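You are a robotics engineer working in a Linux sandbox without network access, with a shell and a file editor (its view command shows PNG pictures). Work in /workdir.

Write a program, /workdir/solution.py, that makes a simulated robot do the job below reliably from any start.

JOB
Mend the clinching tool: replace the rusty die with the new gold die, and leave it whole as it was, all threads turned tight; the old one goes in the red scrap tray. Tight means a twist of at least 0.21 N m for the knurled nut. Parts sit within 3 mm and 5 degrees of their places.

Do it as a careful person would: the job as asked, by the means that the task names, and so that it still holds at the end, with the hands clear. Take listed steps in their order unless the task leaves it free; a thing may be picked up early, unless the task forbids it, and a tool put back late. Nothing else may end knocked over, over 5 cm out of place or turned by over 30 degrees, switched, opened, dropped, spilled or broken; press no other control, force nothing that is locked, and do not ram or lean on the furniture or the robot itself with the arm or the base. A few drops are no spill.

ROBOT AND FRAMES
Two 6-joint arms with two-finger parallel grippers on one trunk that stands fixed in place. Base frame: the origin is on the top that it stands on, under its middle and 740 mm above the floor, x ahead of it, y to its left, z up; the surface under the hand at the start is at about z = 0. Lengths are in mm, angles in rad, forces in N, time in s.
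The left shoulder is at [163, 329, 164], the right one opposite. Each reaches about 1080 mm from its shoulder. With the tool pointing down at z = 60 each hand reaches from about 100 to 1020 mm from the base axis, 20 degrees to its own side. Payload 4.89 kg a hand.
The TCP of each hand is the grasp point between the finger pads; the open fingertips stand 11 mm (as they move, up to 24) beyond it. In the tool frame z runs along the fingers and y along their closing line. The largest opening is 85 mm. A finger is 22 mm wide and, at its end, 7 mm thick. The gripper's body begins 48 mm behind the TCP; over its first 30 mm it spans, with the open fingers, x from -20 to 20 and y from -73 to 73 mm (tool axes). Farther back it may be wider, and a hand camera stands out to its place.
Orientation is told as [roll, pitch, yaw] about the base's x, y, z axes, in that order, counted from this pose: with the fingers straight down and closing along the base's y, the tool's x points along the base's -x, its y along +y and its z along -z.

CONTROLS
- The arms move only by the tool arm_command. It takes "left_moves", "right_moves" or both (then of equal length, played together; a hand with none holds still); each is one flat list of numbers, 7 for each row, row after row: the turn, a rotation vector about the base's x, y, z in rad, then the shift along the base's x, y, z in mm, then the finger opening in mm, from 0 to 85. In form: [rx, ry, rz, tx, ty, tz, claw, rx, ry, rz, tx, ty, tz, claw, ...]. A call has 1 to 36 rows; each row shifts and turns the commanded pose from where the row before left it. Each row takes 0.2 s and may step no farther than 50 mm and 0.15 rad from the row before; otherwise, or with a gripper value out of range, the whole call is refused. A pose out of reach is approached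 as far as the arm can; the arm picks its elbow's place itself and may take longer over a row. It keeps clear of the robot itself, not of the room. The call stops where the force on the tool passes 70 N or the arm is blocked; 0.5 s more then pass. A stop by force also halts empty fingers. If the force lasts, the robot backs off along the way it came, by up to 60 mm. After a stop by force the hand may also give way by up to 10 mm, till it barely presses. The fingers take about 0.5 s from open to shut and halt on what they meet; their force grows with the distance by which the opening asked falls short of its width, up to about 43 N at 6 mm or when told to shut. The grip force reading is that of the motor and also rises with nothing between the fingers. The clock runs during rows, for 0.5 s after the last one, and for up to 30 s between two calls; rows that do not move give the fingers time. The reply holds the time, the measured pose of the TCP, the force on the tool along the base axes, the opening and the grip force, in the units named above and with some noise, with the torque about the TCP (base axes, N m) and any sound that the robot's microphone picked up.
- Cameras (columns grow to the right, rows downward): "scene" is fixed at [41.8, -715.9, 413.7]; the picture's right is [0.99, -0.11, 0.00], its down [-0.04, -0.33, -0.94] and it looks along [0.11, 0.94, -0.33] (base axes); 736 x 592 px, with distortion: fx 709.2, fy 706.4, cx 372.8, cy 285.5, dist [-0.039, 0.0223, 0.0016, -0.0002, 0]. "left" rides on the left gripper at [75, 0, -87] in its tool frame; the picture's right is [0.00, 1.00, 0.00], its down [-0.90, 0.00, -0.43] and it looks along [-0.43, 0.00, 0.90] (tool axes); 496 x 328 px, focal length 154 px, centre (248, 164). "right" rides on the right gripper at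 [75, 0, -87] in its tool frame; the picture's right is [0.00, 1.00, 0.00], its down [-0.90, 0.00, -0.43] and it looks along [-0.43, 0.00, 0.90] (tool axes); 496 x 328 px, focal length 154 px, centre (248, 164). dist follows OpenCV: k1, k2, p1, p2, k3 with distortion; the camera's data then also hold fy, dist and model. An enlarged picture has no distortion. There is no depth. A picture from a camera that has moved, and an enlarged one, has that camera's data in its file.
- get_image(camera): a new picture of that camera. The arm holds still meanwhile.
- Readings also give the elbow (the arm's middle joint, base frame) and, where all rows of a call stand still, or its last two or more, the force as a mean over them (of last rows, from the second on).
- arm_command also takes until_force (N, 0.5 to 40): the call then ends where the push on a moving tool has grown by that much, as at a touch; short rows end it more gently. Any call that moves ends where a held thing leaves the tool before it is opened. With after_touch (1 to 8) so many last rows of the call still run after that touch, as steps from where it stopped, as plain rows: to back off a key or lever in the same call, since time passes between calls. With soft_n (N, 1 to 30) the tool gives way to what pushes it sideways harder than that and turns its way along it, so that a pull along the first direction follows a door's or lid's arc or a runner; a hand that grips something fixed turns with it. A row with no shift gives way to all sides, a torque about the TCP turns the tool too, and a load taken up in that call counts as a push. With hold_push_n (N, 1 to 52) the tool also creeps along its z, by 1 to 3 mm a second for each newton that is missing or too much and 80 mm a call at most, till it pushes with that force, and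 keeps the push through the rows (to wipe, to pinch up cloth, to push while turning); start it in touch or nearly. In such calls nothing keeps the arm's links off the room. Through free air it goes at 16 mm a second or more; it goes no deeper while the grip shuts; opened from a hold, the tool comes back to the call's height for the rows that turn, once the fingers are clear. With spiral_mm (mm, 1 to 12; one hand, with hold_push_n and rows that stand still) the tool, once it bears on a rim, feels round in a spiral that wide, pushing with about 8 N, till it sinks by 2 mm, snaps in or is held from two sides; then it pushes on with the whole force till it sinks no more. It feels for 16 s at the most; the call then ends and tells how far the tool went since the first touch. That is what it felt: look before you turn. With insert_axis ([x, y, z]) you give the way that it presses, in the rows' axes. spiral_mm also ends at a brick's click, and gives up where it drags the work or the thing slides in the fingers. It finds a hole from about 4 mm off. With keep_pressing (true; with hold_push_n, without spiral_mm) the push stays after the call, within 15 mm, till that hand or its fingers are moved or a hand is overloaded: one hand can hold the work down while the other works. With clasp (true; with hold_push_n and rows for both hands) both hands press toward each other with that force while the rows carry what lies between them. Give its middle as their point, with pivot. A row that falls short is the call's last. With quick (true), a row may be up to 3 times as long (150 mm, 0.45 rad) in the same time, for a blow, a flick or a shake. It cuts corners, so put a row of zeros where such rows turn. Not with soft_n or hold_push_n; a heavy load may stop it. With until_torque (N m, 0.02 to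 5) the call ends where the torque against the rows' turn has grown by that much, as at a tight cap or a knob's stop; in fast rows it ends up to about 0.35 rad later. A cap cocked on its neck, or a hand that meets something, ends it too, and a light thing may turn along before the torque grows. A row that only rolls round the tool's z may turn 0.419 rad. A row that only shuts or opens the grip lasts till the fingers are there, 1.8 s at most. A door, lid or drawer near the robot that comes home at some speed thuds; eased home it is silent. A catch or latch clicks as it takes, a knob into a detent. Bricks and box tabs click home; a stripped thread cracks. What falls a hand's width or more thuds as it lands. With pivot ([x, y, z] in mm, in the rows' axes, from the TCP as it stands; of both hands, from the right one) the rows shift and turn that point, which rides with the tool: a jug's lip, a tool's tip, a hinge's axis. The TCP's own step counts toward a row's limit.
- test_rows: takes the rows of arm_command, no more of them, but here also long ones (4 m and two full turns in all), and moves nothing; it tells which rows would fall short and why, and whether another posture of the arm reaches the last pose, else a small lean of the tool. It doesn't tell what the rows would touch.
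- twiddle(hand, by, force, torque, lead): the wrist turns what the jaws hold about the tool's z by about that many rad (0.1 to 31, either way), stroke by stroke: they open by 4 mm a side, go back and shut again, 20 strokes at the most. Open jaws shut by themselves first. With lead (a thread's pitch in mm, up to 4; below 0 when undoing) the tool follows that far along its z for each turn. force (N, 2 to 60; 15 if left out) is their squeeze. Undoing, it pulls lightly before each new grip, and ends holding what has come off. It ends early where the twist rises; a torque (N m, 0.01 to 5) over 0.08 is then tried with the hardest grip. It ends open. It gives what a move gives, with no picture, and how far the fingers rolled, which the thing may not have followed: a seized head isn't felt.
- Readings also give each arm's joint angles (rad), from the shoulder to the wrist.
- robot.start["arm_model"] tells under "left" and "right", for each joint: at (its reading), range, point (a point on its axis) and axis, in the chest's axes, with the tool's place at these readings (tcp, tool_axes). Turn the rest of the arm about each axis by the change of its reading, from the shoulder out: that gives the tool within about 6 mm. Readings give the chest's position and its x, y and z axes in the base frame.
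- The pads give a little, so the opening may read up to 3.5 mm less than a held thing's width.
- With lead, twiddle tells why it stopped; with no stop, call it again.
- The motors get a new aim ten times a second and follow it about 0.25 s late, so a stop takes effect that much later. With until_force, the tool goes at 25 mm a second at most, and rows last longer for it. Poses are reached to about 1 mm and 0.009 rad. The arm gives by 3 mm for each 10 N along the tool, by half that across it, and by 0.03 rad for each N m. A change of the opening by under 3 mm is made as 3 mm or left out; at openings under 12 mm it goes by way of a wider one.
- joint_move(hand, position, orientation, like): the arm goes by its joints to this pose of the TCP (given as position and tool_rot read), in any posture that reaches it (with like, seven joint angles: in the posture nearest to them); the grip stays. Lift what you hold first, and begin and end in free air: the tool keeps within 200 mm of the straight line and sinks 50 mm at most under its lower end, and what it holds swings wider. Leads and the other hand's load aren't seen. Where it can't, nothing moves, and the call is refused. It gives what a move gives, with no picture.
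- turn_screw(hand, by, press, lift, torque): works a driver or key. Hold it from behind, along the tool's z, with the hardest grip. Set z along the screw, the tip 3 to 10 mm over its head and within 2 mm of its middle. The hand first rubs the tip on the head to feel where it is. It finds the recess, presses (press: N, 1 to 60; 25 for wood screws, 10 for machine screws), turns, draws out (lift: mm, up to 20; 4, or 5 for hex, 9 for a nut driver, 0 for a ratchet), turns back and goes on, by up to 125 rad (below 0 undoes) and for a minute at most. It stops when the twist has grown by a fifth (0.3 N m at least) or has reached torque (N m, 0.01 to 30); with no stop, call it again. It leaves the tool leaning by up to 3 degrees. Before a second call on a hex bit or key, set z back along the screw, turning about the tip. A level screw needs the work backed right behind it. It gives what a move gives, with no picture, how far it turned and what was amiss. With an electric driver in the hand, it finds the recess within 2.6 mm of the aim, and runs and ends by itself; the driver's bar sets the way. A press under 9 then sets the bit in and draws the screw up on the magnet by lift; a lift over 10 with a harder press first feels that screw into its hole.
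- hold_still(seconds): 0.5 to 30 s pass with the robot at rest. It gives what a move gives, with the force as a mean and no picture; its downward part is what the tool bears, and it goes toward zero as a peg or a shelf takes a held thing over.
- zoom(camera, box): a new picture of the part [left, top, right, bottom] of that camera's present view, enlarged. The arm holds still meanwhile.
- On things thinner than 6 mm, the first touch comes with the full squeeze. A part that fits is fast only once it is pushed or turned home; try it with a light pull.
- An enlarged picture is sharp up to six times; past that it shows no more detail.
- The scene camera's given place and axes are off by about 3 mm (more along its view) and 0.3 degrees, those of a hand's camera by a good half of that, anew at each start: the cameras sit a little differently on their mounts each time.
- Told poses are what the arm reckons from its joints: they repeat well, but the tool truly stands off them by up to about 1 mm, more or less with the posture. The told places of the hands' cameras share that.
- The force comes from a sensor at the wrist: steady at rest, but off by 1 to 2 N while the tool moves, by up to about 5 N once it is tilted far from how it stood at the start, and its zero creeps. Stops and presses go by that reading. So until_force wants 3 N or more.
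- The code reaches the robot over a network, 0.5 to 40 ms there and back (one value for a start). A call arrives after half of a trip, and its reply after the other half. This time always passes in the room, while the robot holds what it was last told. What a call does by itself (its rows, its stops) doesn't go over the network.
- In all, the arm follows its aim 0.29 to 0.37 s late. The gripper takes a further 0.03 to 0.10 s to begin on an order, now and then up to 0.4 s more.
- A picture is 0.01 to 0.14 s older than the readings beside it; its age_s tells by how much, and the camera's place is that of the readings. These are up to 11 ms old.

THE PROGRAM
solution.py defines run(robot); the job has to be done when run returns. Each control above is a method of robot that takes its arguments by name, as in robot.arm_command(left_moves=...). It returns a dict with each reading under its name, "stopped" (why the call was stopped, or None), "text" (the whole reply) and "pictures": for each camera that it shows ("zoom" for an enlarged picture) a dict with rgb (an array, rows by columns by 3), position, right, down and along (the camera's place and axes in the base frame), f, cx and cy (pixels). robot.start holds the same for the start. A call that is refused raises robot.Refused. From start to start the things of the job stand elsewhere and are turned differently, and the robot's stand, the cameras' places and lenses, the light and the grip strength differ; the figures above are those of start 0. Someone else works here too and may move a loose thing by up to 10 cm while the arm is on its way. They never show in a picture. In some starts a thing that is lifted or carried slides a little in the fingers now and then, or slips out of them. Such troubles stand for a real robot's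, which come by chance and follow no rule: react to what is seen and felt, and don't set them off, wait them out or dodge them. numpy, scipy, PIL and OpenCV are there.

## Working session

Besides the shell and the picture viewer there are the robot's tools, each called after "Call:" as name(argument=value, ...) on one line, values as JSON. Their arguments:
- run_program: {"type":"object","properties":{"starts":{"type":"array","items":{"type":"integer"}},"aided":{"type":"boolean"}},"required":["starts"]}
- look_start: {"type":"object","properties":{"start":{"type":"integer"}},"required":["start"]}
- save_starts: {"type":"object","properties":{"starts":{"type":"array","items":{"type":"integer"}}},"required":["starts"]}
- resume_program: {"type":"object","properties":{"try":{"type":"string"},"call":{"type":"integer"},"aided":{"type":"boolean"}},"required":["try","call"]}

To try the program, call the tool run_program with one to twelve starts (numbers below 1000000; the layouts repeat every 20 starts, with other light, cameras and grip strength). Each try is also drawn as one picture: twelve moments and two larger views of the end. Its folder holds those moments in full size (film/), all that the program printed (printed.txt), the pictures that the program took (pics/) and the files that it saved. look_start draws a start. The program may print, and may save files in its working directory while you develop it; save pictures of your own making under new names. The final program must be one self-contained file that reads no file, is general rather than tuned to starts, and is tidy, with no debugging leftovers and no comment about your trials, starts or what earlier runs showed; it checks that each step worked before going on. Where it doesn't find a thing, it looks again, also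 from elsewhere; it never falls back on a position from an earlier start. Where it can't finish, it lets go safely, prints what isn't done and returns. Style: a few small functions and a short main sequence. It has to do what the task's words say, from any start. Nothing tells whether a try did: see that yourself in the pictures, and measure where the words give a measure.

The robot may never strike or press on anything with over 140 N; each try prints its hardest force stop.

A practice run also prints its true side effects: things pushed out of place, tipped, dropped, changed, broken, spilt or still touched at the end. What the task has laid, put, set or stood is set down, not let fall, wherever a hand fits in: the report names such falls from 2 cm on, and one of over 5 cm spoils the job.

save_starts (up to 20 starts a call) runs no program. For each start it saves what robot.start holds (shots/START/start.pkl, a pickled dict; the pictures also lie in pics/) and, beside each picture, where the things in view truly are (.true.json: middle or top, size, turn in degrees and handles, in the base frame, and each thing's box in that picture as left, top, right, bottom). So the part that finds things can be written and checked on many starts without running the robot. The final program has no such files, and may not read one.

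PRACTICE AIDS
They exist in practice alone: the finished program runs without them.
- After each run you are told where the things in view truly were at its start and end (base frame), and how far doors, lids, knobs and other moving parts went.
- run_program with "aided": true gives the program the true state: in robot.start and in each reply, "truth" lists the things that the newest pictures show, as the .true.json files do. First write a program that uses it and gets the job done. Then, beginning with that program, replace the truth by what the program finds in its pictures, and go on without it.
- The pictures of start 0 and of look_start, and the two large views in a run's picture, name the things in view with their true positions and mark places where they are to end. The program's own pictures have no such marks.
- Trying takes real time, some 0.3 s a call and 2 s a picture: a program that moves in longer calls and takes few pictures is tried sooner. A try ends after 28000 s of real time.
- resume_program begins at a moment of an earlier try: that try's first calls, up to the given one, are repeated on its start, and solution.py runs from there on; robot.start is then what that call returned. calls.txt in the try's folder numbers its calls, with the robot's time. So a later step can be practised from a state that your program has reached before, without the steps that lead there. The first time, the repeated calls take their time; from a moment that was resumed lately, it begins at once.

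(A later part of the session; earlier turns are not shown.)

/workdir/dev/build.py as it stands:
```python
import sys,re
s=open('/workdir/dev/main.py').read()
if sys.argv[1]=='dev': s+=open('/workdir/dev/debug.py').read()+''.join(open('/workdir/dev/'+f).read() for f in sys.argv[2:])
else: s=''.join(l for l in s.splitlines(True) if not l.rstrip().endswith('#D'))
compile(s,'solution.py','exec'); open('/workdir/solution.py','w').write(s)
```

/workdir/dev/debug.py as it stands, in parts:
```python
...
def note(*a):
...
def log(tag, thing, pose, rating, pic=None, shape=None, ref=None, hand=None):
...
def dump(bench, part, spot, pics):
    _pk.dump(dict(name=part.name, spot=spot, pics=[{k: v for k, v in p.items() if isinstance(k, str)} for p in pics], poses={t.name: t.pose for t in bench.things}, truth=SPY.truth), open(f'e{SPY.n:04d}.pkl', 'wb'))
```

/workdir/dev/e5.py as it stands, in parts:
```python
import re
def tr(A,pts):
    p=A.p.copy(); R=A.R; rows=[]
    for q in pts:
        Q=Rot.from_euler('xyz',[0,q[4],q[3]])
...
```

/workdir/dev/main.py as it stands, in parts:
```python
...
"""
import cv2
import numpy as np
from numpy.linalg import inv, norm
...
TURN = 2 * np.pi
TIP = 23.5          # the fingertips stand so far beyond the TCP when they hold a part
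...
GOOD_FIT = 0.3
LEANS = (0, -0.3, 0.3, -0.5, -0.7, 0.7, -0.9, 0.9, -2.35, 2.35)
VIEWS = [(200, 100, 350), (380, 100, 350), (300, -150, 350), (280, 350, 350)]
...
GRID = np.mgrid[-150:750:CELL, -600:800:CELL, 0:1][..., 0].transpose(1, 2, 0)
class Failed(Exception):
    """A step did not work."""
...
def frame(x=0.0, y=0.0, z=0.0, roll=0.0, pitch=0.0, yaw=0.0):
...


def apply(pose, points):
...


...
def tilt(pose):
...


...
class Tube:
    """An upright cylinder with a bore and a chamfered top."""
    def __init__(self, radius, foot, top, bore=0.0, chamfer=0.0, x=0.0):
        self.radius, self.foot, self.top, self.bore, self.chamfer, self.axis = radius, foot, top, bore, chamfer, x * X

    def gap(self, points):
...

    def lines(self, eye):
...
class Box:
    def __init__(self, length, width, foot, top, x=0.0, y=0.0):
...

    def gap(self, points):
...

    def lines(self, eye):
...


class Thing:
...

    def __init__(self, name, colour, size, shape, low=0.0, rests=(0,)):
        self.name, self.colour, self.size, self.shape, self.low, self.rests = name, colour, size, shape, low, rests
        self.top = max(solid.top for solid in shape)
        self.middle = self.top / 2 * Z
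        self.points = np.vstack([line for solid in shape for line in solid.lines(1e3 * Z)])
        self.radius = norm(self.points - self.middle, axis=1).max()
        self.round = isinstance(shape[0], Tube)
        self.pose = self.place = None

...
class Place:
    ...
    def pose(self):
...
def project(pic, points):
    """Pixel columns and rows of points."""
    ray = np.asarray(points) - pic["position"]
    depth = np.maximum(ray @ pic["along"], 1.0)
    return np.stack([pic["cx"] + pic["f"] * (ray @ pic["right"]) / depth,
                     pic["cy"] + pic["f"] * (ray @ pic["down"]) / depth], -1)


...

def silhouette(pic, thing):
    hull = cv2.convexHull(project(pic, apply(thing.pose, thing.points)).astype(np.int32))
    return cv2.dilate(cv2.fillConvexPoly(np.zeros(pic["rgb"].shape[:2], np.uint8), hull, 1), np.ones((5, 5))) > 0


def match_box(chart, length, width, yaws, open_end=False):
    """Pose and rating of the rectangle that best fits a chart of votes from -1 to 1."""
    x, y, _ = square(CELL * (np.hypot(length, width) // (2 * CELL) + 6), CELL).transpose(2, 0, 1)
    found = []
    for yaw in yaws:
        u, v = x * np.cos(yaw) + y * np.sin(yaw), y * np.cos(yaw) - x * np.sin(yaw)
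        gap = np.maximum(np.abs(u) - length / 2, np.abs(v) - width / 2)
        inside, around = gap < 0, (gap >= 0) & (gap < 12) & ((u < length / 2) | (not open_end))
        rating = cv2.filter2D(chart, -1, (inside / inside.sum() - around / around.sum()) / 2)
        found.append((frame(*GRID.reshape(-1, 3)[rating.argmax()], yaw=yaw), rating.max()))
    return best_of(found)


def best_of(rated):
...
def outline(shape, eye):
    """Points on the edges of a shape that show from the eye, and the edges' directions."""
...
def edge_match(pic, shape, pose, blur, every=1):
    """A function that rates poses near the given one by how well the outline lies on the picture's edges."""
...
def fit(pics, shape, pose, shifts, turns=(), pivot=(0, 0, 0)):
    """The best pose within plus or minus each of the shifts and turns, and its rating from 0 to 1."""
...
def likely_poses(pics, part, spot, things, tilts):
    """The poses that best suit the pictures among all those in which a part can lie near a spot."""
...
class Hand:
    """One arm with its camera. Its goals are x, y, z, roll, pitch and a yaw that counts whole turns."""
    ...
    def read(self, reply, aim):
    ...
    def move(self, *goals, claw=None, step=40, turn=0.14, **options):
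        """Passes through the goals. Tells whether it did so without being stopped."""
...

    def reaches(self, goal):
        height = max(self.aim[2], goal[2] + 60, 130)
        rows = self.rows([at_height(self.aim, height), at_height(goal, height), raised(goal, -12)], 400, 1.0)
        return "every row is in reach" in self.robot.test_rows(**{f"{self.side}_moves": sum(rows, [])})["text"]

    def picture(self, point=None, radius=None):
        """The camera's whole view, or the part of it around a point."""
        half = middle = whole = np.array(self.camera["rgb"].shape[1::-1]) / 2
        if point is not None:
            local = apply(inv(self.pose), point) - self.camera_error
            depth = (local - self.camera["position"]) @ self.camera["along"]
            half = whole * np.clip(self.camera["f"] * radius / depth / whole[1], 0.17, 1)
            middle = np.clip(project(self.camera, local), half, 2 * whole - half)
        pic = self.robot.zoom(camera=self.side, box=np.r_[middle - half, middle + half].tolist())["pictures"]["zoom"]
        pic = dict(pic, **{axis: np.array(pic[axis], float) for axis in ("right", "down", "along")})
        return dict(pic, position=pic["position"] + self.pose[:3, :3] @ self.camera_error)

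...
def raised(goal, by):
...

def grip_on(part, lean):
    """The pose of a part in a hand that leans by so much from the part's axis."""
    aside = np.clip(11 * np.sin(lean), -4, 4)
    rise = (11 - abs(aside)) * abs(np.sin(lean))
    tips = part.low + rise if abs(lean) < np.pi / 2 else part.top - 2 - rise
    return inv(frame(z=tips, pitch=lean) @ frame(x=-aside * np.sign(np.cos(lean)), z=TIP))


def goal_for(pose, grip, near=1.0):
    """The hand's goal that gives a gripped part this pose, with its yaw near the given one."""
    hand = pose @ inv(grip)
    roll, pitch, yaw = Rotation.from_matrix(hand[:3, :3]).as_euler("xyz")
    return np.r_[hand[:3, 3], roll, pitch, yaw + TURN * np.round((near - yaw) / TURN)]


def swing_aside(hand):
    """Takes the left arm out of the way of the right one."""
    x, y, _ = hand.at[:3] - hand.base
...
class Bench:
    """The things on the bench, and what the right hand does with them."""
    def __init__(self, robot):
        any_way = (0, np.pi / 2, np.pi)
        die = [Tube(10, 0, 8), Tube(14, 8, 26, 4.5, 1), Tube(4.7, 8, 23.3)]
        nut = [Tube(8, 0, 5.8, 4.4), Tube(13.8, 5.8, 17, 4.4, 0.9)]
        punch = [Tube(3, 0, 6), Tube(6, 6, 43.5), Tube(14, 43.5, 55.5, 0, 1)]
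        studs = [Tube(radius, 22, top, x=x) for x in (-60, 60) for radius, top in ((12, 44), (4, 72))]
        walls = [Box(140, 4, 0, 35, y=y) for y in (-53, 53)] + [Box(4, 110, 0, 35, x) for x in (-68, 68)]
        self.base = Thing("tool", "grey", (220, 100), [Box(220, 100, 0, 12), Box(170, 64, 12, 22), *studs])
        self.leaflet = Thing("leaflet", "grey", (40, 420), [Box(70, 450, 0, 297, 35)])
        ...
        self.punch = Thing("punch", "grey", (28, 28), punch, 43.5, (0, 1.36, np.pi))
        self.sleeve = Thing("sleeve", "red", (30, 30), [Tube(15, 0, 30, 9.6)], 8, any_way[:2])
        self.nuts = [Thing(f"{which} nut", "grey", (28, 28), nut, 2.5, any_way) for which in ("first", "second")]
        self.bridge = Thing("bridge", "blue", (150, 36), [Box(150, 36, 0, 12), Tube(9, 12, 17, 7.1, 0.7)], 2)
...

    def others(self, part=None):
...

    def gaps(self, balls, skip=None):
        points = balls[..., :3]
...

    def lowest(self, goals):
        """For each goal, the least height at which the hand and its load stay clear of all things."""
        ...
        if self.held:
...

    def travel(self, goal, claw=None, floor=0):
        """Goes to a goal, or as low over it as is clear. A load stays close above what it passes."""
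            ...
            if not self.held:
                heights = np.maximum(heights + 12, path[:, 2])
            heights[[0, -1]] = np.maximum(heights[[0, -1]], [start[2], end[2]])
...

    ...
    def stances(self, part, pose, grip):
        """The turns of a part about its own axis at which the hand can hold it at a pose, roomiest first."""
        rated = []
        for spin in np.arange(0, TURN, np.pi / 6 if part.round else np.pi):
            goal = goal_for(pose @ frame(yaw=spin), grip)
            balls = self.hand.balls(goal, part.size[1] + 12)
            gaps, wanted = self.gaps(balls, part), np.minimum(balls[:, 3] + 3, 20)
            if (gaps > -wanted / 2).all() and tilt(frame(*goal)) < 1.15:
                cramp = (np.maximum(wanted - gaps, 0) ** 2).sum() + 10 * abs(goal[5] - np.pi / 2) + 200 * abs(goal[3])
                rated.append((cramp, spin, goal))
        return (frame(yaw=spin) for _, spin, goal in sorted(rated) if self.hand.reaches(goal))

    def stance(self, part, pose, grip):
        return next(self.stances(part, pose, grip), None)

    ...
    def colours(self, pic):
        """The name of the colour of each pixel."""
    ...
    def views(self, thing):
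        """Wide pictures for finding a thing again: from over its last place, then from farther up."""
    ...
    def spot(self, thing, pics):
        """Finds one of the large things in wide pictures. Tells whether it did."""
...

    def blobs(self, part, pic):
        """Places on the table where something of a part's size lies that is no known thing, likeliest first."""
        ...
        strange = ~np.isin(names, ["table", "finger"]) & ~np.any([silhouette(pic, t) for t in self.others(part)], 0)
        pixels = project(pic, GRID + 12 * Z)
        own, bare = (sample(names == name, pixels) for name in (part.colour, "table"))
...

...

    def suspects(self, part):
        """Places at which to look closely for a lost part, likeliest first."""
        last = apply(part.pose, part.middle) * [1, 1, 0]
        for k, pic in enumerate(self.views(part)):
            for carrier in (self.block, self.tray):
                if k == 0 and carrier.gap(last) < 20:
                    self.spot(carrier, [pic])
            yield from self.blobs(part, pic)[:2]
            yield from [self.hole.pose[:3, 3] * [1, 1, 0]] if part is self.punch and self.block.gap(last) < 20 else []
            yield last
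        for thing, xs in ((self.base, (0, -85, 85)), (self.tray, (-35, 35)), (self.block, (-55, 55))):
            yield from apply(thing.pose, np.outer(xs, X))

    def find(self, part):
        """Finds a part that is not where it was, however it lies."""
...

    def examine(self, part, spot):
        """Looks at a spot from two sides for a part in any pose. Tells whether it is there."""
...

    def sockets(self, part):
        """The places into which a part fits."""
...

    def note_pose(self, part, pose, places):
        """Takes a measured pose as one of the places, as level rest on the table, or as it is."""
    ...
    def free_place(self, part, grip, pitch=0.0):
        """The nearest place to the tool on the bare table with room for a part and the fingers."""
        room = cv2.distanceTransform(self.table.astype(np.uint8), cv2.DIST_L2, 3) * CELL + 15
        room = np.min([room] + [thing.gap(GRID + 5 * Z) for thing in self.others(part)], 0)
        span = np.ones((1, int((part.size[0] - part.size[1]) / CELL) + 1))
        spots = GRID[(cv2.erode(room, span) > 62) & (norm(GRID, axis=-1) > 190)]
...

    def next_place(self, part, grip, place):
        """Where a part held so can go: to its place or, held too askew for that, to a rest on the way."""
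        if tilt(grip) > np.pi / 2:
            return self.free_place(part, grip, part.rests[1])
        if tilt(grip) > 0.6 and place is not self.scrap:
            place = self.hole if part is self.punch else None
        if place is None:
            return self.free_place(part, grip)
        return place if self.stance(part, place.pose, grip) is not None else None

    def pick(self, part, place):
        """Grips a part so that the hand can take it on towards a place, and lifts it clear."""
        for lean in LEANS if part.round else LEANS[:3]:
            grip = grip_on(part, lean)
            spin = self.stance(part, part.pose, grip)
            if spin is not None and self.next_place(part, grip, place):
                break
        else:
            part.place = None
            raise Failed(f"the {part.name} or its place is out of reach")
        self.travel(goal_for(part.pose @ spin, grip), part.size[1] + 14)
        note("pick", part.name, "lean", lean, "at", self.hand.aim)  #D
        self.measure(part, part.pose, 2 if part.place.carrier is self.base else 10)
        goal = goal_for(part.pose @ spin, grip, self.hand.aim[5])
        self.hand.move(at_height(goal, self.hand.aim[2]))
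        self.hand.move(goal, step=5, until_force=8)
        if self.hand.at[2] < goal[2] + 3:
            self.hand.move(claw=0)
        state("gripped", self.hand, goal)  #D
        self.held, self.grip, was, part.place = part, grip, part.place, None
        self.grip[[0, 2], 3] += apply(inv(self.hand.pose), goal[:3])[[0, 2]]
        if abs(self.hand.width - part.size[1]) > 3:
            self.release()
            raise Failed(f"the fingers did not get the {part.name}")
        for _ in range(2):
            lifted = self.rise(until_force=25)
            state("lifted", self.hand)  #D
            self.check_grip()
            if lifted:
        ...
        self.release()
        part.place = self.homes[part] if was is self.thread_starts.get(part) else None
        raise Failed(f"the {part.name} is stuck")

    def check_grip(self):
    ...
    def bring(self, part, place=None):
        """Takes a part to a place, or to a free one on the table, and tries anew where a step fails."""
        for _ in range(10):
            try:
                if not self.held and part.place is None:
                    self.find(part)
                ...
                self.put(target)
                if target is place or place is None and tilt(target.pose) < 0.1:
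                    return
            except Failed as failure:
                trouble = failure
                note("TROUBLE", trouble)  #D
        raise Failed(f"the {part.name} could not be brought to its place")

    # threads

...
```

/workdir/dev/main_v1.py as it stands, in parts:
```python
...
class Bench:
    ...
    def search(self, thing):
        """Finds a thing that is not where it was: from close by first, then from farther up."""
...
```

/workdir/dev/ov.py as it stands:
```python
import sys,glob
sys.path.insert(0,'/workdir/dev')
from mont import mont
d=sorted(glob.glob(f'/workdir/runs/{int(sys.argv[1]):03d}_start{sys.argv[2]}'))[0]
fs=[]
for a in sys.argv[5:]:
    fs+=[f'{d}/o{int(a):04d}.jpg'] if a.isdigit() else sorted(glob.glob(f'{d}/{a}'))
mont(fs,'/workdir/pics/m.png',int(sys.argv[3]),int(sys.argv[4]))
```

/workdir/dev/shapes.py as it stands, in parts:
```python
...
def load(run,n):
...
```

```bash
cd /workdir && cut -c1-700 runs/016_start20/log.txt | sed 's/^\[[^]]*\] //' | tr -d "'"; python3 - <<'E'
import json,glob
for k in range(20):
    d={}
    for f in glob.glob(f'/workdir/shots/{k}/pics/*.true.json'):
        j=json.load(open(f)); j=j if isinstance(j,list) else j.get('things',j)
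        for t in j:
            if 'centre' in t: d[t['name']]=t['centre'][:2]
    print(k,d.get('guide bridge'),d.get('gold die'),d.get('red scrap tray'),end=' ; ')
E
```

```text
(260, 505) 0 [far , far , far , far , far , far , far ]
(260, 505) -0.3 [far , far , ok , ok , ok , far , far ]
(260, 505) 0.3 [far , far , far , far , far , far , far ]
(260, 505) -0.5 [far , far , ok , ok , ok , ok , far ]
(260, 505) 0.5 [far , far , far , far , far , far , far ]
right hand would fall short: row 2, 3 (row 2: joint 3 at its end (1 is at the shoulder); short by 25.0 mm and 0.087 rad; no clear posture reaches the last pose from here; it does with the tool turned by [0.454, 0.0, 0.244] rad about the base axes) 3
(260, 455) 0 [ok , ok , ok , ok , ok , ok , ok ]
(260, 455) -0.3 [far , ok , ok , ok , ok , ok , far ]
(260, 455) 0.3 [far , far , far , far , far , far , ok ]
(260, 455) -0.5 [far , far , ok , ok , ok , ok , far ]
(260, 455) 0.5 [far , far , far , far , far , far , far ]
right hand would fall short: row 3 (row 3: the arm would meet the other arm; short by 15.0 mm and 0.0 rad; no clear posture reaches the last pose from here; it does with the tool turned by [0.157, 0.192, 0.087] rad about the base axes) 3
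(310, 505) 0 [far , far , far , far , far , far , far ]
(310, 505) -0.3 [far , ok , ok , ok , ok , far , far ]
(310, 505) 0.3 [far , far , far , far , far , far , far ]
(310, 505) -0.5 [far , ok , ok , ok , ok , far , far ]
(310, 505) 0.5 [far , far , far , far , far , far , far ]
right hand would fall short: row 2, 3 (row 2: joint 3 at its end (1 is at the shoulder); short by 36.0 mm and 0.14 rad; no clear posture reaches the last pose from here; it does with the tool turned by [0.454, 0.0, 0.244] rad about the base axes) 3
(200, 560) 0 [far , far , far , far , far , far , far ]
(200, 560) -0.3 [far , far , far , far , far , far , far ]
(200, 560) 0.3 [far , far , far , far , far , far , far ]
(200, 560) -0.5 [far , far , far , far , far , far , far ]
(200, 560) 0.5 [far , far , far , far , far , far , far ]
right hand would fall short: row 2, 3 (row 2: the arm would meet the other arm; short by 130.0 mm and 0.454 rad; no clear posture reaches the last pose from here) 3
(right hand would fall short: row 2, 3 (row 2: joint 3 at its end (1 is at the shoulder); short by 340.0 mm and 0.0 rad; another posture of the arm reaches the last pose), 4)
("right hand would fall short: row 1, 2 (row 1: the arm would meet the robots body; short by 81.0 mm and 0.0 rad; another posture of the arm reaches the last pose)", 3)
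600 .................
500 .................
400 .......#####.....
300 ###..##########..
200 #################
100 ...##############
0 .....############
-100 #################
-200 #.....###########
-300 ........#########
-400 .........########
-500 ........#########
-600 .......##########
-700 .......##########
END
0 [180.0, 200.0] [86.0, 44.0] [167.0, -113.0] ; 1 [280.0, 50.0] [391.0, 78.0] [332.0, -213.0] ; 2 [280.0, 50.0] [176.0, 104.0] [418.0, -339.0] ; 3 [280.0, 100.0] None [260.0, -182.0] ; 4 [280.0, 0.0] [198.0, 280.0] [285.0, -351.0] ; 5 [280.0, 150.0] [365.0, 273.0] None ; 6 [280.0, 150.0] [421.0, 174.0] [297.0, -169.0] ; 7 [230.0, 150.0] [308.0, 302.0] [329.0, -191.0] ; 8 [280.0, 100.0] [219.0, 260.0] [276.0, -143.0] ; 9 [230.0, 100.0] None None ; 10 [180.0, 100.0] [15.0, 276.0] None ; 11 [230.0, 100.0] [144.0, 238.0] None ; 12 [180.0, 150.0] [262.0, 165.0] None ; 13 [180.0, 0.0] [201.0, 142.0] [283.0, -321.0] ; 14 [280.0, 0.0] [289.0, 242.0] None ; 15 [230.0, 100.0] [109.0, 105.0] None ; 16 [180.0, 150.0] [222.0, 324.0] [240.0, -129.0] ; 17 [280.0, 100.0] [182.0, 241.0] None ; 18 [280.0, 0.0] [150.0, 268.0] [332.0, -264.0] ; 19 [180.0, 0.0] [192.0, 170.0] [378.0, -346.0] ; 
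```

```bash
cd /workdir && python3 dev/ov.py 15 35 3 480 38 42 63 && cp pics/m.png pics/a.png && python3 dev/ov.py 15 29 3 480 254 316 333 && python3 -c "
from PIL import Image
a,b=Image.open('pics/a.png'),Image.open('pics/m.png'); c=Image.new('RGB',(a.width,a.height+b.height)); c.paste(a,(0,0)); c.paste(b,(0,a.height)); c.save('pics/m.png'); print(c.size)"
```

```text
(1440, 634)
```

View /workdir/pics/m.png

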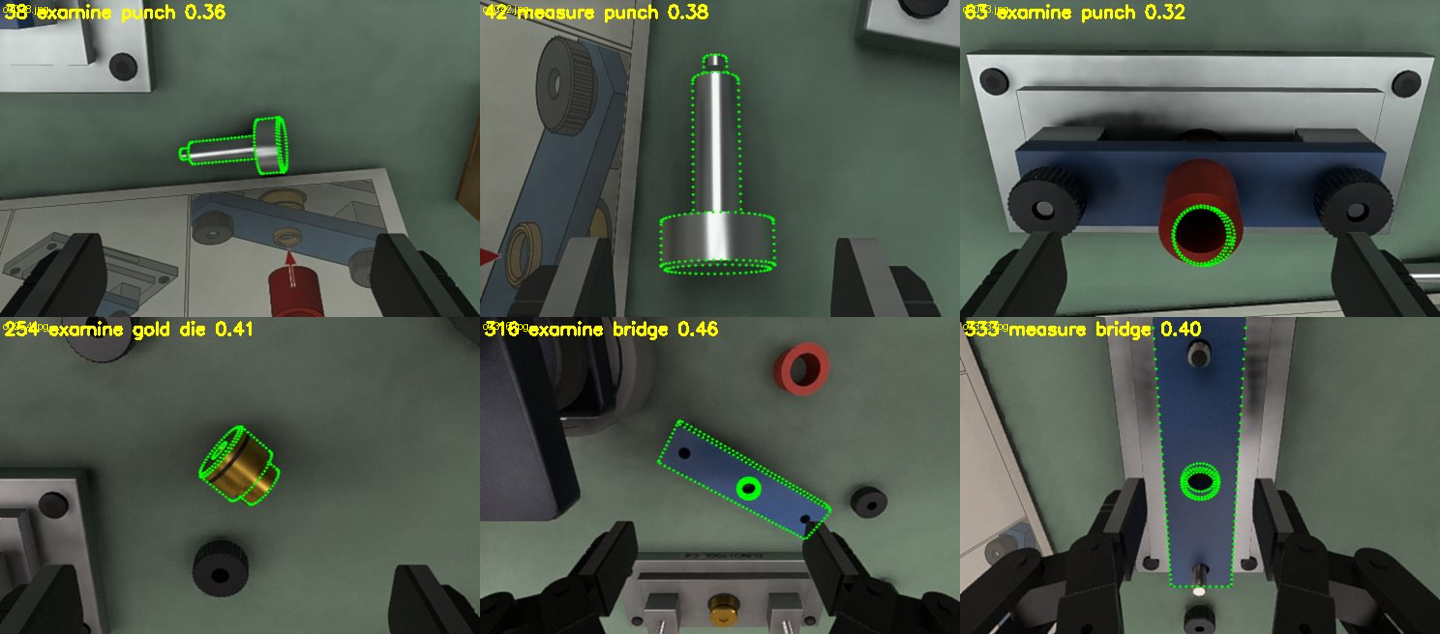

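```bash
cd /workdir/dev && cat > t6.py <<'E'
import main as M, pickle, numpy as np, cv2
from PIL import Image
from main import *
def draw(pic,shape,pose,k=1):
    im=cv2.resize(np.ascontiguousarray(pic['rgb']),None,fx=k,fy=k,interpolation=cv2.INTER_CUBIC)
    pts,_=outline(shape,apply(inv(pose),pic['position']))
    for u,v in project(pic,apply(pose,pts))*k: cv2.circle(im,(int((u-.5)*16),int((v-.5)*16)),12,(0,255,0),-1,cv2.LINE_AA,4)
    return im
e=pickle.load(open('../runs/015_start35/e0063.pkl','rb')); e2=pickle.load(open('../runs/015_start29/e0316.pkl','rb'))
P=e['poses']['tool']; P2=e2['poses']['tool']
# fit dims
def best(make,vals,pics,pose):
    r=[np.mean([edge_match(p,make(*v),pose,0.3)(pose[None])[0] for p in pics]) for v in vals]
    i=np.argsort(r)[::-1][:3]; return [(vals[j],round(float(r[j]),2)) for j in i]
import itertools as it
print(best(lambda l,w,t:[Box(l,w,12,t)],list(it.product(range(160,186,2),range(54,76,2),(18,20,22,24))),e['pics'],P))
print(best(lambda x,y,t:[Tube(7,12,t,x=0)] and [Box(1,1,0,0.1)] ,[(0,0,13)],e['pics'],P))
o=pickle.load(open('../runs/015_start29/o0290.pkl','rb')); o2=pickle.load(open('../runs/015_start29/o0285.pkl','rb'))
print(best(lambda l,w:[Box(l,w,22,44,x) for x in (-60,60)],list(it.product(range(18,38,2),range(18,38,2))),e2['pics'],P2))
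shape=[Box(220,100,0,12),Box(170,64,12,22),*[Box(28,28,22,44,x) for x in(-60,60)],*[Tube(4,44,72,x=x) for x in (-60,60)]]
ims=[draw(e['pics'][0],shape,P,1),draw(e['pics'][1],shape,P,1),draw(e2['pics'][0],shape,P2,1),draw(e2['pics'][1],shape,P2,1)]
a=pickle.load(open('../runs/015_start29/o0294.pkl','rb'))['pic']['rgb']; b=pickle.load(open('../runs/015_start29/o0320.pkl','rb'))['pic']['rgb']
ims+=[a,b]
ims=[cv2.resize(i,(660,436)) for i in ims]
Image.fromarray(np.vstack([np.hstack(ims[i:i+2]) for i in (0,2,4)])).save('../pics/m.png')
E
python3 t6.py; cd ..; cat runs/01[45]_*/log.txt | grep -E "\] (measure|kept) " | python3 -c "
import sys,re,collections
d=collections.defaultdict(list)
for l in sys.stdin:
    m=re.search(r'\] (measure|kept) ([a-z ]+) \[.* r (0\.\d+)',l); d[m[1],m[2].replace('first ','').replace('second ','')].append(float(m[3]))
for k,v in sorted(d.items()): v=sorted(v); print(k,len(v),v[:5],v[len(v)//2])"
```

```text
[((178, 70, 18), 0.31), ((170, 68, 22), 0.31), ((168, 68, 24), 0.31)]
[((0, 0, 13), 0.1)]
[((30, 34), 0.41), ((30, 32), 0.4), ((30, 36), 0.4)]
('kept', 'bridge') 26 [0.46, 0.56, 0.57, 0.59, 0.59] 0.66
('kept', 'gold die') 14 [0.44, 0.59, 0.6, 0.61, 0.61] 0.62
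('kept', 'nut') 52 [0.47, 0.5, 0.5, 0.51, 0.51] 0.55
('kept', 'punch') 26 [0.52, 0.52, 0.53, 0.53, 0.56] 0.6
('kept', 'rusty die') 14 [0.38, 0.4, 0.4, 0.41, 0.42] 0.45
('kept', 'sleeve') 26 [0.52, 0.53, 0.53, 0.53, 0.54] 0.56
('measure', 'bridge') 53 [0.4, 0.42, 0.57, 0.57, 0.6] 0.65
('measure', 'gold die') 29 [0.4, 0.48, 0.56, 0.57, 0.57] 0.61
('measure', 'nut') 130 [0.42, 0.43, 0.43, 0.43, 0.43] 0.51
('measure', 'punch') 55 [0.38, 0.54, 0.55, 0.55, 0.55] 0.58
('measure', 'rusty die') 26 [0.42, 0.43, 0.44, 0.49, 0.49] 0.53
('measure', 'sleeve') 53 [0.03, 0.67, 0.68, 0.68, 0.68] 0.7
```

View /workdir/pics/m.png

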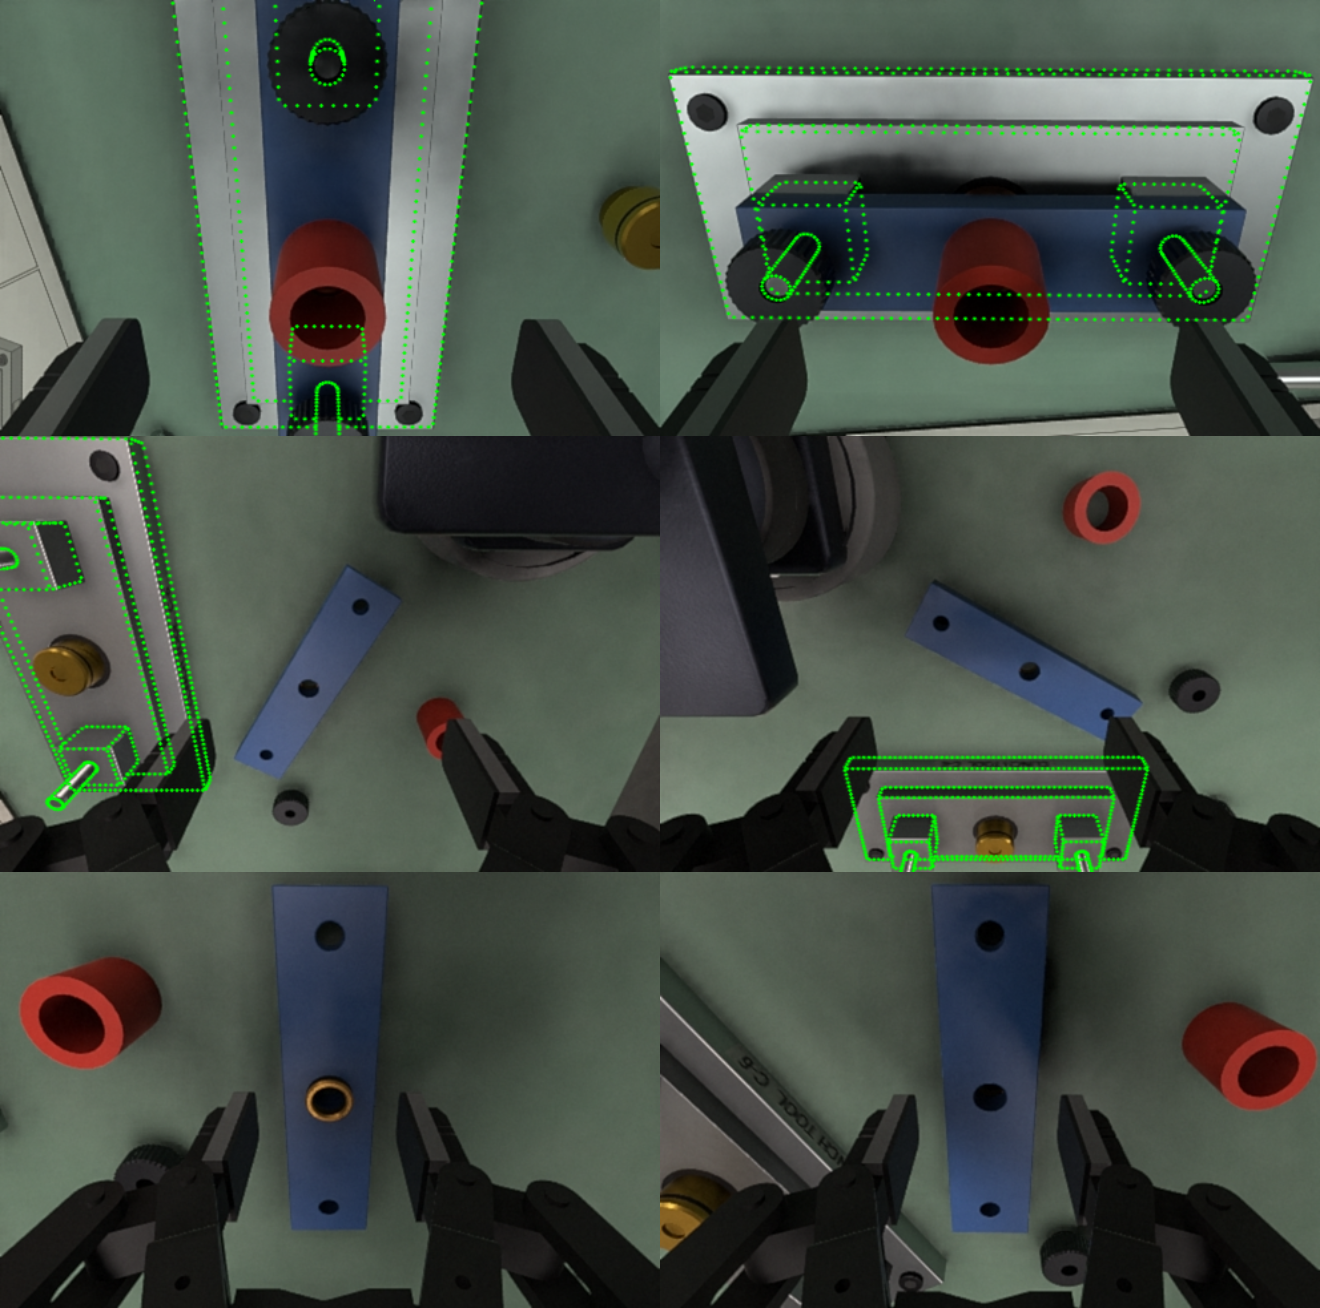

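```bash
cd /workdir && cp dev/main.py dev/main_v2.py && python3 - <<'E'
s=open('dev/main.py').read()
def rep(a,b,n=1):
    global s
    assert s.count(a)==n,(a,s.count(a))
    s=s.replace(a,b)
def between(a,b,new):
    global s
    i=s.index(a); j=s.index(b,i); s=s[:i]+new+s[j:]
rep("import cv2\n","import re\n\nimport cv2\n")
rep("LEANS = (0, -0.3, 0.3, -0.5, -0.7, 0.7, -0.9, 0.9, -2.35, 2.35)","LEANS = (0, -0.3, 0.3, -0.5, -0.7, 0.7, -0.9, 0.9, -2.35, 2.35, np.pi)")
rep('''    def __init__(self, name, colour, size, shape, low=0.0, rests=(0,)):''','''    def __init__(self, name, colour, size, shape, low=0.0, rests=(0, np.pi / 2, np.pi)):''')
rep('''        self.middle = self.top / 2 * Z
''','''        self.middle = self.top / 2 * Z
        self.waist = max(shape, key=lambda solid: -solid.gap((solid.foot + solid.top) / 2 * Z + 30 * Y)).centre
''')
rep("self.bore, self.chamfer, self.axis = radius, foot, top, bore, chamfer, x * X\n","self.bore, self.chamfer, self.axis = radius, foot, top, bore, chamfer, x * X\n")
s=s.replace('''        self.waist = max(shape, key=lambda solid: -solid.gap((solid.foot + solid.top) / 2 * Z + 30 * Y)).centre
''','')
rep('''        self.round = isinstance(shape[0], Tube)
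''','''        self.waist = self.points[self.points[:, 1] > size[1] / 2 - 1, 2].mean()
        self.round = isinstance(shape[0], Tube)
''')
between("    def reaches(self, goal):","    def picture(",'''    def reaches(self, goal):
        """Tells whether the arm can come down on a goal."""
        rows = self.rows([raised(goal, 40), raised(goal, -8)], 400, 1.0)
        text = self.robot.test_rows(**{f"{self.side}_moves": sum(rows, [])})["text"]
        return all(int(row) < len(rows) - 1 for row in re.findall(r"\\d+", text.split("(")[0]))

''')
between("def grip_on(part, lean):","def goal_for(",'''def grip_on(part, lean):
    """The pose of a part in a hand that leans by so much from the part's axis."""
    aside = np.clip(11 * np.sin(lean), -4, 4) * (1 if abs(lean) < np.pi / 2 else -1.5)
    rise = (11 - abs(aside)) * abs(np.sin(lean))
    low = part.low if abs(lean) < 0.6 else max(2, part.top - 24)
    tips = low + rise if abs(lean) < np.pi / 2 else part.top - 1.5 - rise
    return inv(frame(z=tips, pitch=lean) @ frame(x=-aside, z=TIP))


def grips(part):
    """The ways to hold a part; the last ones, from the side, serve only to shift it as it lies."""
    yield from (grip_on(part, lean) for lean in LEANS)
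    for lean in (-part.rests[1], part.rests[1]) if part.round else ():
        yield inv(frame(z=part.waist, pitch=lean) @ frame(z=TIP - 8))


''')
between("        any_way = (0, np.pi / 2, np.pi)\n","        die = [","")
between("        studs = [","        walls = [","        posts = [solid for x in (-60, 60) for solid in (Box(30, 34, 22, 44, x), Tube(4, 44, 72, x=x))]\n")
rep("Box(170, 64, 12, 22), *studs]","Box(170, 68, 12, 22), *posts]")
rep("8, any_way[:2])","8, (0, np.pi / 2))")
rep(", any_way)",")",3)
between("    def gaps(self, balls, skip=None):","    def lowest(",'''    def room(self, points, skip=None):
        return np.min([thing.gap(points) for thing in self.others(skip)] + [1e3 + points[..., 2]], 0)

    def gaps(self, balls, skip=None):
        return np.minimum(balls[..., 2], self.room(balls[..., :3], skip)) - balls[..., 3]

''')
rep("heights = np.maximum(heights + 12, path[:, 2])","heights = np.maximum(heights + 30, path[:, 2])")
between("        rated = []\n        for spin in np.arange(0, TURN","    def stance(self",'''        rated = []
        for spin in np.arange(0, TURN, np.pi / 6 if part.round else np.pi):
            if tilt(pose @ frame(yaw=spin) @ inv(grip)) < 1.15:
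                goal = goal_for(pose @ frame(yaw=spin), grip)
                balls = self.hand.balls(goal, part.size[1] + 12)
                gaps, wanted = self.gaps(balls, part), np.minimum(balls[:, 3] + 3, 20)
                cramp = (np.maximum(wanted - gaps, 0) ** 2).sum() + 10 * abs(goal[5] - np.pi / 2) + 200 * abs(goal[3])
                if (gaps > 1 - wanted / 2).all():
                    rated.append((cramp, spin, goal))
        return (frame(yaw=spin) for _, spin, goal in sorted(rated) if self.hand.reaches(goal))

''')
between("    def blobs(self, part, pic):","        pixels = project(pic, GRID + 12 * Z)",'''    def unexplained(self, part, pic):
        """The pixels that show neither the table, nor the fingers, nor another known thing than this part."""
        names = self.colours(pic)
        known = np.isin(names, ["table", "finger"])
        for thing in self.others(part):
            plain = thing in (self.base, self.block, self.tray) and thing.colour != part.colour
            known |= silhouette(pic, thing, thing.pose, 2) & ~((names == part.colour) & plain)
        return ~known

    def blobs(self, part, pic):
        """Places on the table where something of a part's size lies that is no known thing, likeliest first."""
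        names, strange = self.colours(pic), self.unexplained(part, pic)
''')
between("def silhouette(pic, thing):","def match_box(",'''def silhouette(pic, thing, pose, margin=0):
    mask = np.zeros(pic["rgb"].shape[:2], np.uint8)
    for solid in thing.shape:
        corners = project(pic, apply(pose, np.vstack(list(solid.lines(1e3 * Z)))))
        cv2.fillConvexPoly(mask, cv2.convexHull(corners.astype(np.int32)), 1)
    return cv2.dilate(mask, np.ones((2 * margin + 1,) * 2)) > 0


def standing_out(pic, mask, part, pose):
    """How much more of a mask lies within a part's silhouette than around it, from -1 to 1."""
    inside = silhouette(pic, part, pose)
    around = silhouette(pic, part, pose, 14) & ~silhouette(pic, part, pose, 5)
    return mask[inside].sum() / (inside.sum() + 1) - mask[around].sum() / (around.sum() + 1)


''')
between("    def suspects(self, part):","    def find(",'''    def suspects(self, part):
        """Places at which to look closely for a lost part, likeliest first."""
        last = apply(part.pose, part.middle) * [1, 1, 0]
        for pic in self.views(part):
            for carrier in (self.block, self.tray):
                if carrier.gap(last) < 20:
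                    self.spot(carrier, [pic])
            yield from self.blobs(part, pic)[:2]
            yield last
        spots = [apply(self.base.pose, [x, y, 0]) for x in (0, -80, 80) for y in (-35, 35)]
        spots += [apply(thing.pose, x * X) for thing, x in ((self.tray, -35), (self.tray, 35), (self.block, -70), (self.block, 0))]
        yield from sorted(spots, key=lambda spot: norm(spot - last))

''')
between("    def examine(self, part, spot):","    def sockets(",'''    def look_round(self, spot, radius):
        """Close pictures of a spot from two sides."""
        pics, yaws = [], []
        for lean in LEANS[:4]:
            for yaw in np.pi / 2 + np.array([0, -3, 1.5, -1.5, 0.8, -2.3, 2.3, -0.8]):
                goal = goal_for(frame(*spot[:2], 80, yaw=yaw), grip_on(self.sleeve, lean))
                if len(pics) < 2 and all(np.cos(yaw - other) < 0.1 for other in yaws):
                    self.hand.claw = 85
                    goal[2] = max(goal[2], *self.lowest([goal]))
                    if goal[2] < 190 and self.hand.reaches(goal):
                        self.travel(goal)
                        pics.append(self.hand.picture(spot + 20 * Z, radius))
                        yaws.append(yaw)
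        return pics

    def examine(self, part, spot):
        """Looks for a part in any pose near a spot. Tells whether it is there."""
        pics = self.look_round(spot, part.radius + 50)
        masks = [self.unexplained(part, pic) for pic in pics]
        places = [place for place in self.sockets(part) if norm((place.pose[:3, 3] - spot)[:2]) < 60]
        askew = np.arange(0.4, 3, 0.4) if part.round else np.add.outer([0, np.pi], [0.1, 0.25, 0.4]).ravel()
        found = []
        dump(self, part, spot, pics)  #D
        for tilts, rise in ((part.rests, 2), (askew, 7)) if pics else ():
            starts = [place.pose @ frame(z=z) for place in places for z in ((0,) if rise == 2 else (7, 20))]
            for start in starts + likely_poses(pics, part, spot, self.others(part), tilts):
                turns = 0.3 * start[:3, :2 if part.round else 3].T
                pose, rating = fit(pics, part.shape, start, [4 * X, 4 * Y, rise * Z], turns, part.middle)
                rating += 0.25 * np.mean([standing_out(pic, mask, part, pose) for pic, mask in zip(pics, masks)])
                found.append((pose, rating))
            pose, rating = best_of(found)
            log("examine", part, pose, rating, pics[-1])  #D
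            if rating > (0.52 if rise == 2 else 0.42):
                self.note_pose(part, pose, places)
                return True
        return False

''')
rep('''        room = np.min([room] + [thing.gap(GRID + 5 * Z) for thing in self.others(part)], 0)
''','''        room = np.minimum(room, self.room(GRID + 5 * Z, part))
''')
between("    def next_place(self, part, grip, place):","        self.travel(goal_for(part.pose @ spin, grip), part.size[1] + 14)",'''    def next_place(self, part, grip, place):
        """Where a part held so can go: to its place or, held too askew for that, to a rest on the way."""
        if tilt(grip) > 1:
            return self.free_place(part, grip, part.rests[1] if tilt(grip) < 2.7 else np.pi)
        if tilt(grip) > 0.6 and place is not self.scrap:
            place = self.hole if part is self.punch else None
        if place is None:
            return self.free_place(part, grip)
        return place if self.stance(part, place.pose, grip) is not None else None

    def drag_clear(self, part):
        """Presses on a part that the fingers cannot get round, and draws it a little way into the open."""
        top = np.r_[apply(part.pose, part.waist * Z)[:2], apply(part.pose, part.points)[:, 2].max()]
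        yaws = np.arange(-2, 4.2, 0.4)
        ways = np.c_[np.cos(yaws), np.sin(yaws), 0 * yaws]
        ahead = top * [1, 1, 0] + 30 * ways
        k = np.argmax(np.minimum(self.room(ahead + 5 * Z, part), 60) - 0.2 * norm(ahead - VIEWS[0] * (X + Y), axis=1))
        for yaw in sorted(yaws[k] + np.array([-np.pi, 0, np.pi]), key=lambda yaw: abs(yaw - 1))[:2]:
            goal = np.r_[top - 3 * ways[k] + TIP * Z, 0, 0, yaw]
            if self.hand.reaches(goal):
                self.travel(goal, 0)
                if not self.hand.move(raised(goal, -12), step=3, until_force=4):
                    self.hand.move(self.hand.aim + np.r_[26 * ways[k], 0, 0, 0], step=2, hold_push_n=8)
                self.hand.move(raised(self.hand.at, 30), step=10)
                return

    def pick(self, part, place):
        """Grips a part so that the hand can take it on towards a place, and lifts it clear."""
        for grip in grips(part):
            spin = self.stance(part, part.pose, grip)
            if spin is not None and self.next_place(part, grip, place):
                break
        else:
            if part.place.carrier is None:
                self.drag_clear(part)
            part.place = None
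            raise Failed(f"the {part.name} or its place is out of reach")
''')
rep('''note("pick", part.name, "lean", lean, "at", self.hand.aim)''','''note("pick", part.name, "lean", tilt(grip), "at", self.hand.aim)''')
rep("self.held, self.grip, was, part.place = part, grip, part.place, None","self.held, self.grip, part.place = part, grip, None")
rep('''        part.place = self.homes[part] if was is self.thread_starts.get(part) else None
''','''        if part in self.nuts and norm((part.pose - self.homes[part].pose)[:2, 3]) < 3:
            part.place = self.homes[part]
''')
rep('''            self.rise(until_force=25)
            self.check_grip()
''','''            self.table &= norm(GRID - place.pose[:3, 3], axis=-1) > 20
            self.rise(until_force=25)
            self.check_grip()
''')
rep('''                if target is place or place is None and tilt(target.pose) < 0.1:
                    return
            except Failed as failure:
                trouble = failure
                note("TROUBLE", trouble)  #D
        raise Failed(f"the {part.name} could not be brought to its place")''','''                if target is place or place is None and tilt(target.pose) < 0.1:
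                    return
                if tilt(target.pose) > 0.1:
                    part.place = None
            except Failed as failure:
                trouble = str(failure)
                note("TROUBLE", trouble)  #D
        raise Failed(trouble)''')
rep('''        for _ in range(10):
            try:
                if not self.held and part.place is None:''','''        trouble = f"the {part.name} could not be turned up"
        for _ in range(14):
            try:
                if not self.held and part.place is None:''')
open('dev/main.py','w').write(s)
E
cat > dev/x_drop.py <<'E'

# dev only: opens the fingers at a random row of some carries, to exercise the recovery
_P = 0.45
_B = []
_init = Bench.__init__
def _i(self, robot):
    _init(self, robot); _B.append(self)
    _B.append(np.random.default_rng(int(np.asarray(robot.start['pictures']['right']['rgb']).sum()) % 100000 + _SEED))
Bench.__init__ = _i
_S = dict(due=None, count={}, step=0)
_rise, _travel, _put = Bench.rise, Bench.travel, Bench.put
def _pp(self, place):
    key = (self.held.name, self.old_die.place is self.scrap)
    if _S['count'].get(key, 0) < 1 and _B[1].random() < _P:
        _S['count'][key] = 1; _S['due'] = _B[1].random()
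    _S['count'].setdefault(key, 1)
    try: _put(self, place)
    finally: _S['due'] = None
Bench.put = _pp
_rows = Hand.rows
_move = Hand.move
def _mv(self, *goals, **kw):
    if _S['due'] is None or len(goals) < 3 or not _B[0].held: return _move(self, *goals, **kw)
    rows = self.rows(goals, kw.get('step', 40), 0.14)
    k = int(_S['due'] * min(len(rows) - 1, 16)); _S['due'] = None
    rows = rows[:k + 3]
    for r in rows[k:]: r[6] = _B[0].held.size[1] + 8
    self.robot.arm_command(right_moves=sum(rows, []))
    self.read(self.robot.arm_command(right_moves=[0] * 7), None)
    note('DROP', _B[0].held.name, 'row', k, 'at', self.at[:3])
    return False
Hand.move = _mv
_SEED = 0
E
cat > dev/t7.py <<'E'
# offline re-run of examine on dumps: t7.py files...
import main as M, pickle, sys, numpy as np, time
from main import *
np.set_printoptions(precision=1,suppress=True)
M.note=lambda *a,**k:None; M.dump=M.note
N={'bridge': 'guide bridge', 'sleeve': 'red spring sleeve', 'first nut': 'knurled nut', 'second nut': 'knurled nut'}
class R: pass
r=R(); r.start=pickle.load(open('/workdir/shots/0/start.pkl','rb'))
for f in sys.argv[1:]:
    e=pickle.load(open(f,'rb')); b=Bench(r)
    if not e['pics']: continue
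    for t in b.things: t.pose=e['poses'][t.name]
    part=[t for t in b.things if t.name==e['name']][0]
    if e.get('tone') is not None: b.table_tone=e['tone']
    else:
        import glob,os
        p=pickle.load(open(sorted(glob.glob(os.path.dirname(f)+'/o*.pkl'))[0],'rb'))['pic']; b.colours(p)
    b.look_round=lambda *a:e['pics']
    out=[]
    M.log=lambda tag,th,pose,rating,*a,**k: out.append(f"{apply(pose,th.middle)} tilt {np.degrees(tilt(pose)):.0f} r {rating:.2f}")
    t=time.time(); ok=b.examine(part,e['spot'])
    tr=sorted([(t['centre'],t['tilt']) for t in e['truth'] if t['name']==N.get(part.name,part.name)],key=lambda c:norm(np.array(c[0][:2])-e['spot'][:2]))[:1]
    print(f[-22:],part.name,ok,out,tr,round(time.time()-t),flush=True)
E
sed -i "s/truth=SPY.truth), open(f'e/truth=SPY.truth, tone=bench.table_tone), open(f'e/" dev/debug.py
cd dev && python3 t7.py ../runs/015_start29/e*.pkl $(ls ../runs/015_start35/e*.pkl | head -9) $(ls ../runs/015_start20/e*.pkl | head -3)
```

```text
/015_start29/e0254.pkl gold die True ['[176.2 283.1  14.2] tilt 90 r 0.65'] [([176.0, 283.0, 14.0], 90)] 3
/015_start29/e0316.pkl bridge True ['[100.2 120.6   8.5] tilt 179 r 0.75'] [([100.0, 121.0, 9.0], 180)] 9
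/015_start29/e0532.pkl sleeve True ['[ 10.5 151.3  15.5] tilt 0 r 0.99'] [([10.0, 151.0, 15.0], 0)] 2
/015_start35/e0038.pkl punch True ['[309.5 247.5  11.4] tilt 78 r 0.53'] [([310.0, 248.0, 10.0], 78)] 3
/015_start35/e0063.pkl punch False ['[226.4  98.   68.2] tilt 8 r 0.29', '[273.1 108.7  28.5] tilt 43 r 0.31'] [([310.0, 248.0, 10.0], 78)] 11
/015_start35/e0073.pkl punch False ['[230.7   9.5  38.8] tilt 2 r 0.25', '[195.9  -4.6  33. ] tilt 161 r 0.29'] [([310.0, 248.0, 10.0], 78)] 12
/015_start35/e0083.pkl punch False ['[278.2 233.4   9.7] tilt 70 r 0.22', '[198.7 182.1  49. ] tilt 154 r 0.27'] [([310.0, 248.0, 10.0], 78)] 12
/015_start35/e0111.pkl punch False ['[ 217.4 -296.6   32.3] tilt 94 r 0.37', '[ 217.4 -296.6   32.3] tilt 94 r 0.37'] [([310.0, 248.0, 10.0], 78)] 10
/015_start35/e0121.pkl punch False ['[ 186.1 -207.8   42.5] tilt 87 r 0.32', '[ 209.  -182.5   18.7] tilt 37 r 0.34'] [([310.0, 248.0, 10.0], 78)] 10
/015_start35/e0132.pkl punch False ['[304.2 396.3  33.6] tilt 79 r 0.20', '[308.1 400.4  47. ] tilt 156 r 0.21'] [([310.0, 248.0, 10.0], 78)] 10
/015_start35/e0183.pkl punch False ['[225.6  96.7  68.2] tilt 8 r 0.28', '[272.2 104.4  28.5] tilt 39 r 0.33'] [([310.0, 248.0, 10.0], 78)] 12
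/015_start20/e0127.pkl punch True ['[179.6 199.9  70.3] tilt 1 r 0.53'] [([180.0, 200.0, 70.0], 0)] 4
/015_start20/e0242.pkl punch False ['[-11.4 -55.3  11.1] tilt 81 r 0.33', '[ 43.2 -25.2  28.7] tilt 164 r 0.40'] [([180.0, 200.0, 70.0], 0)] 10
/015_start20/e0252.pkl punch True ['[179.5 200.2  70.3] tilt 2 r 0.55'] [([180.0, 200.0, 70.0], 0)] 3
```

```bash
cd /workdir && python3 dev/build.py dev x_drop.py
```

```text
(no output)
```

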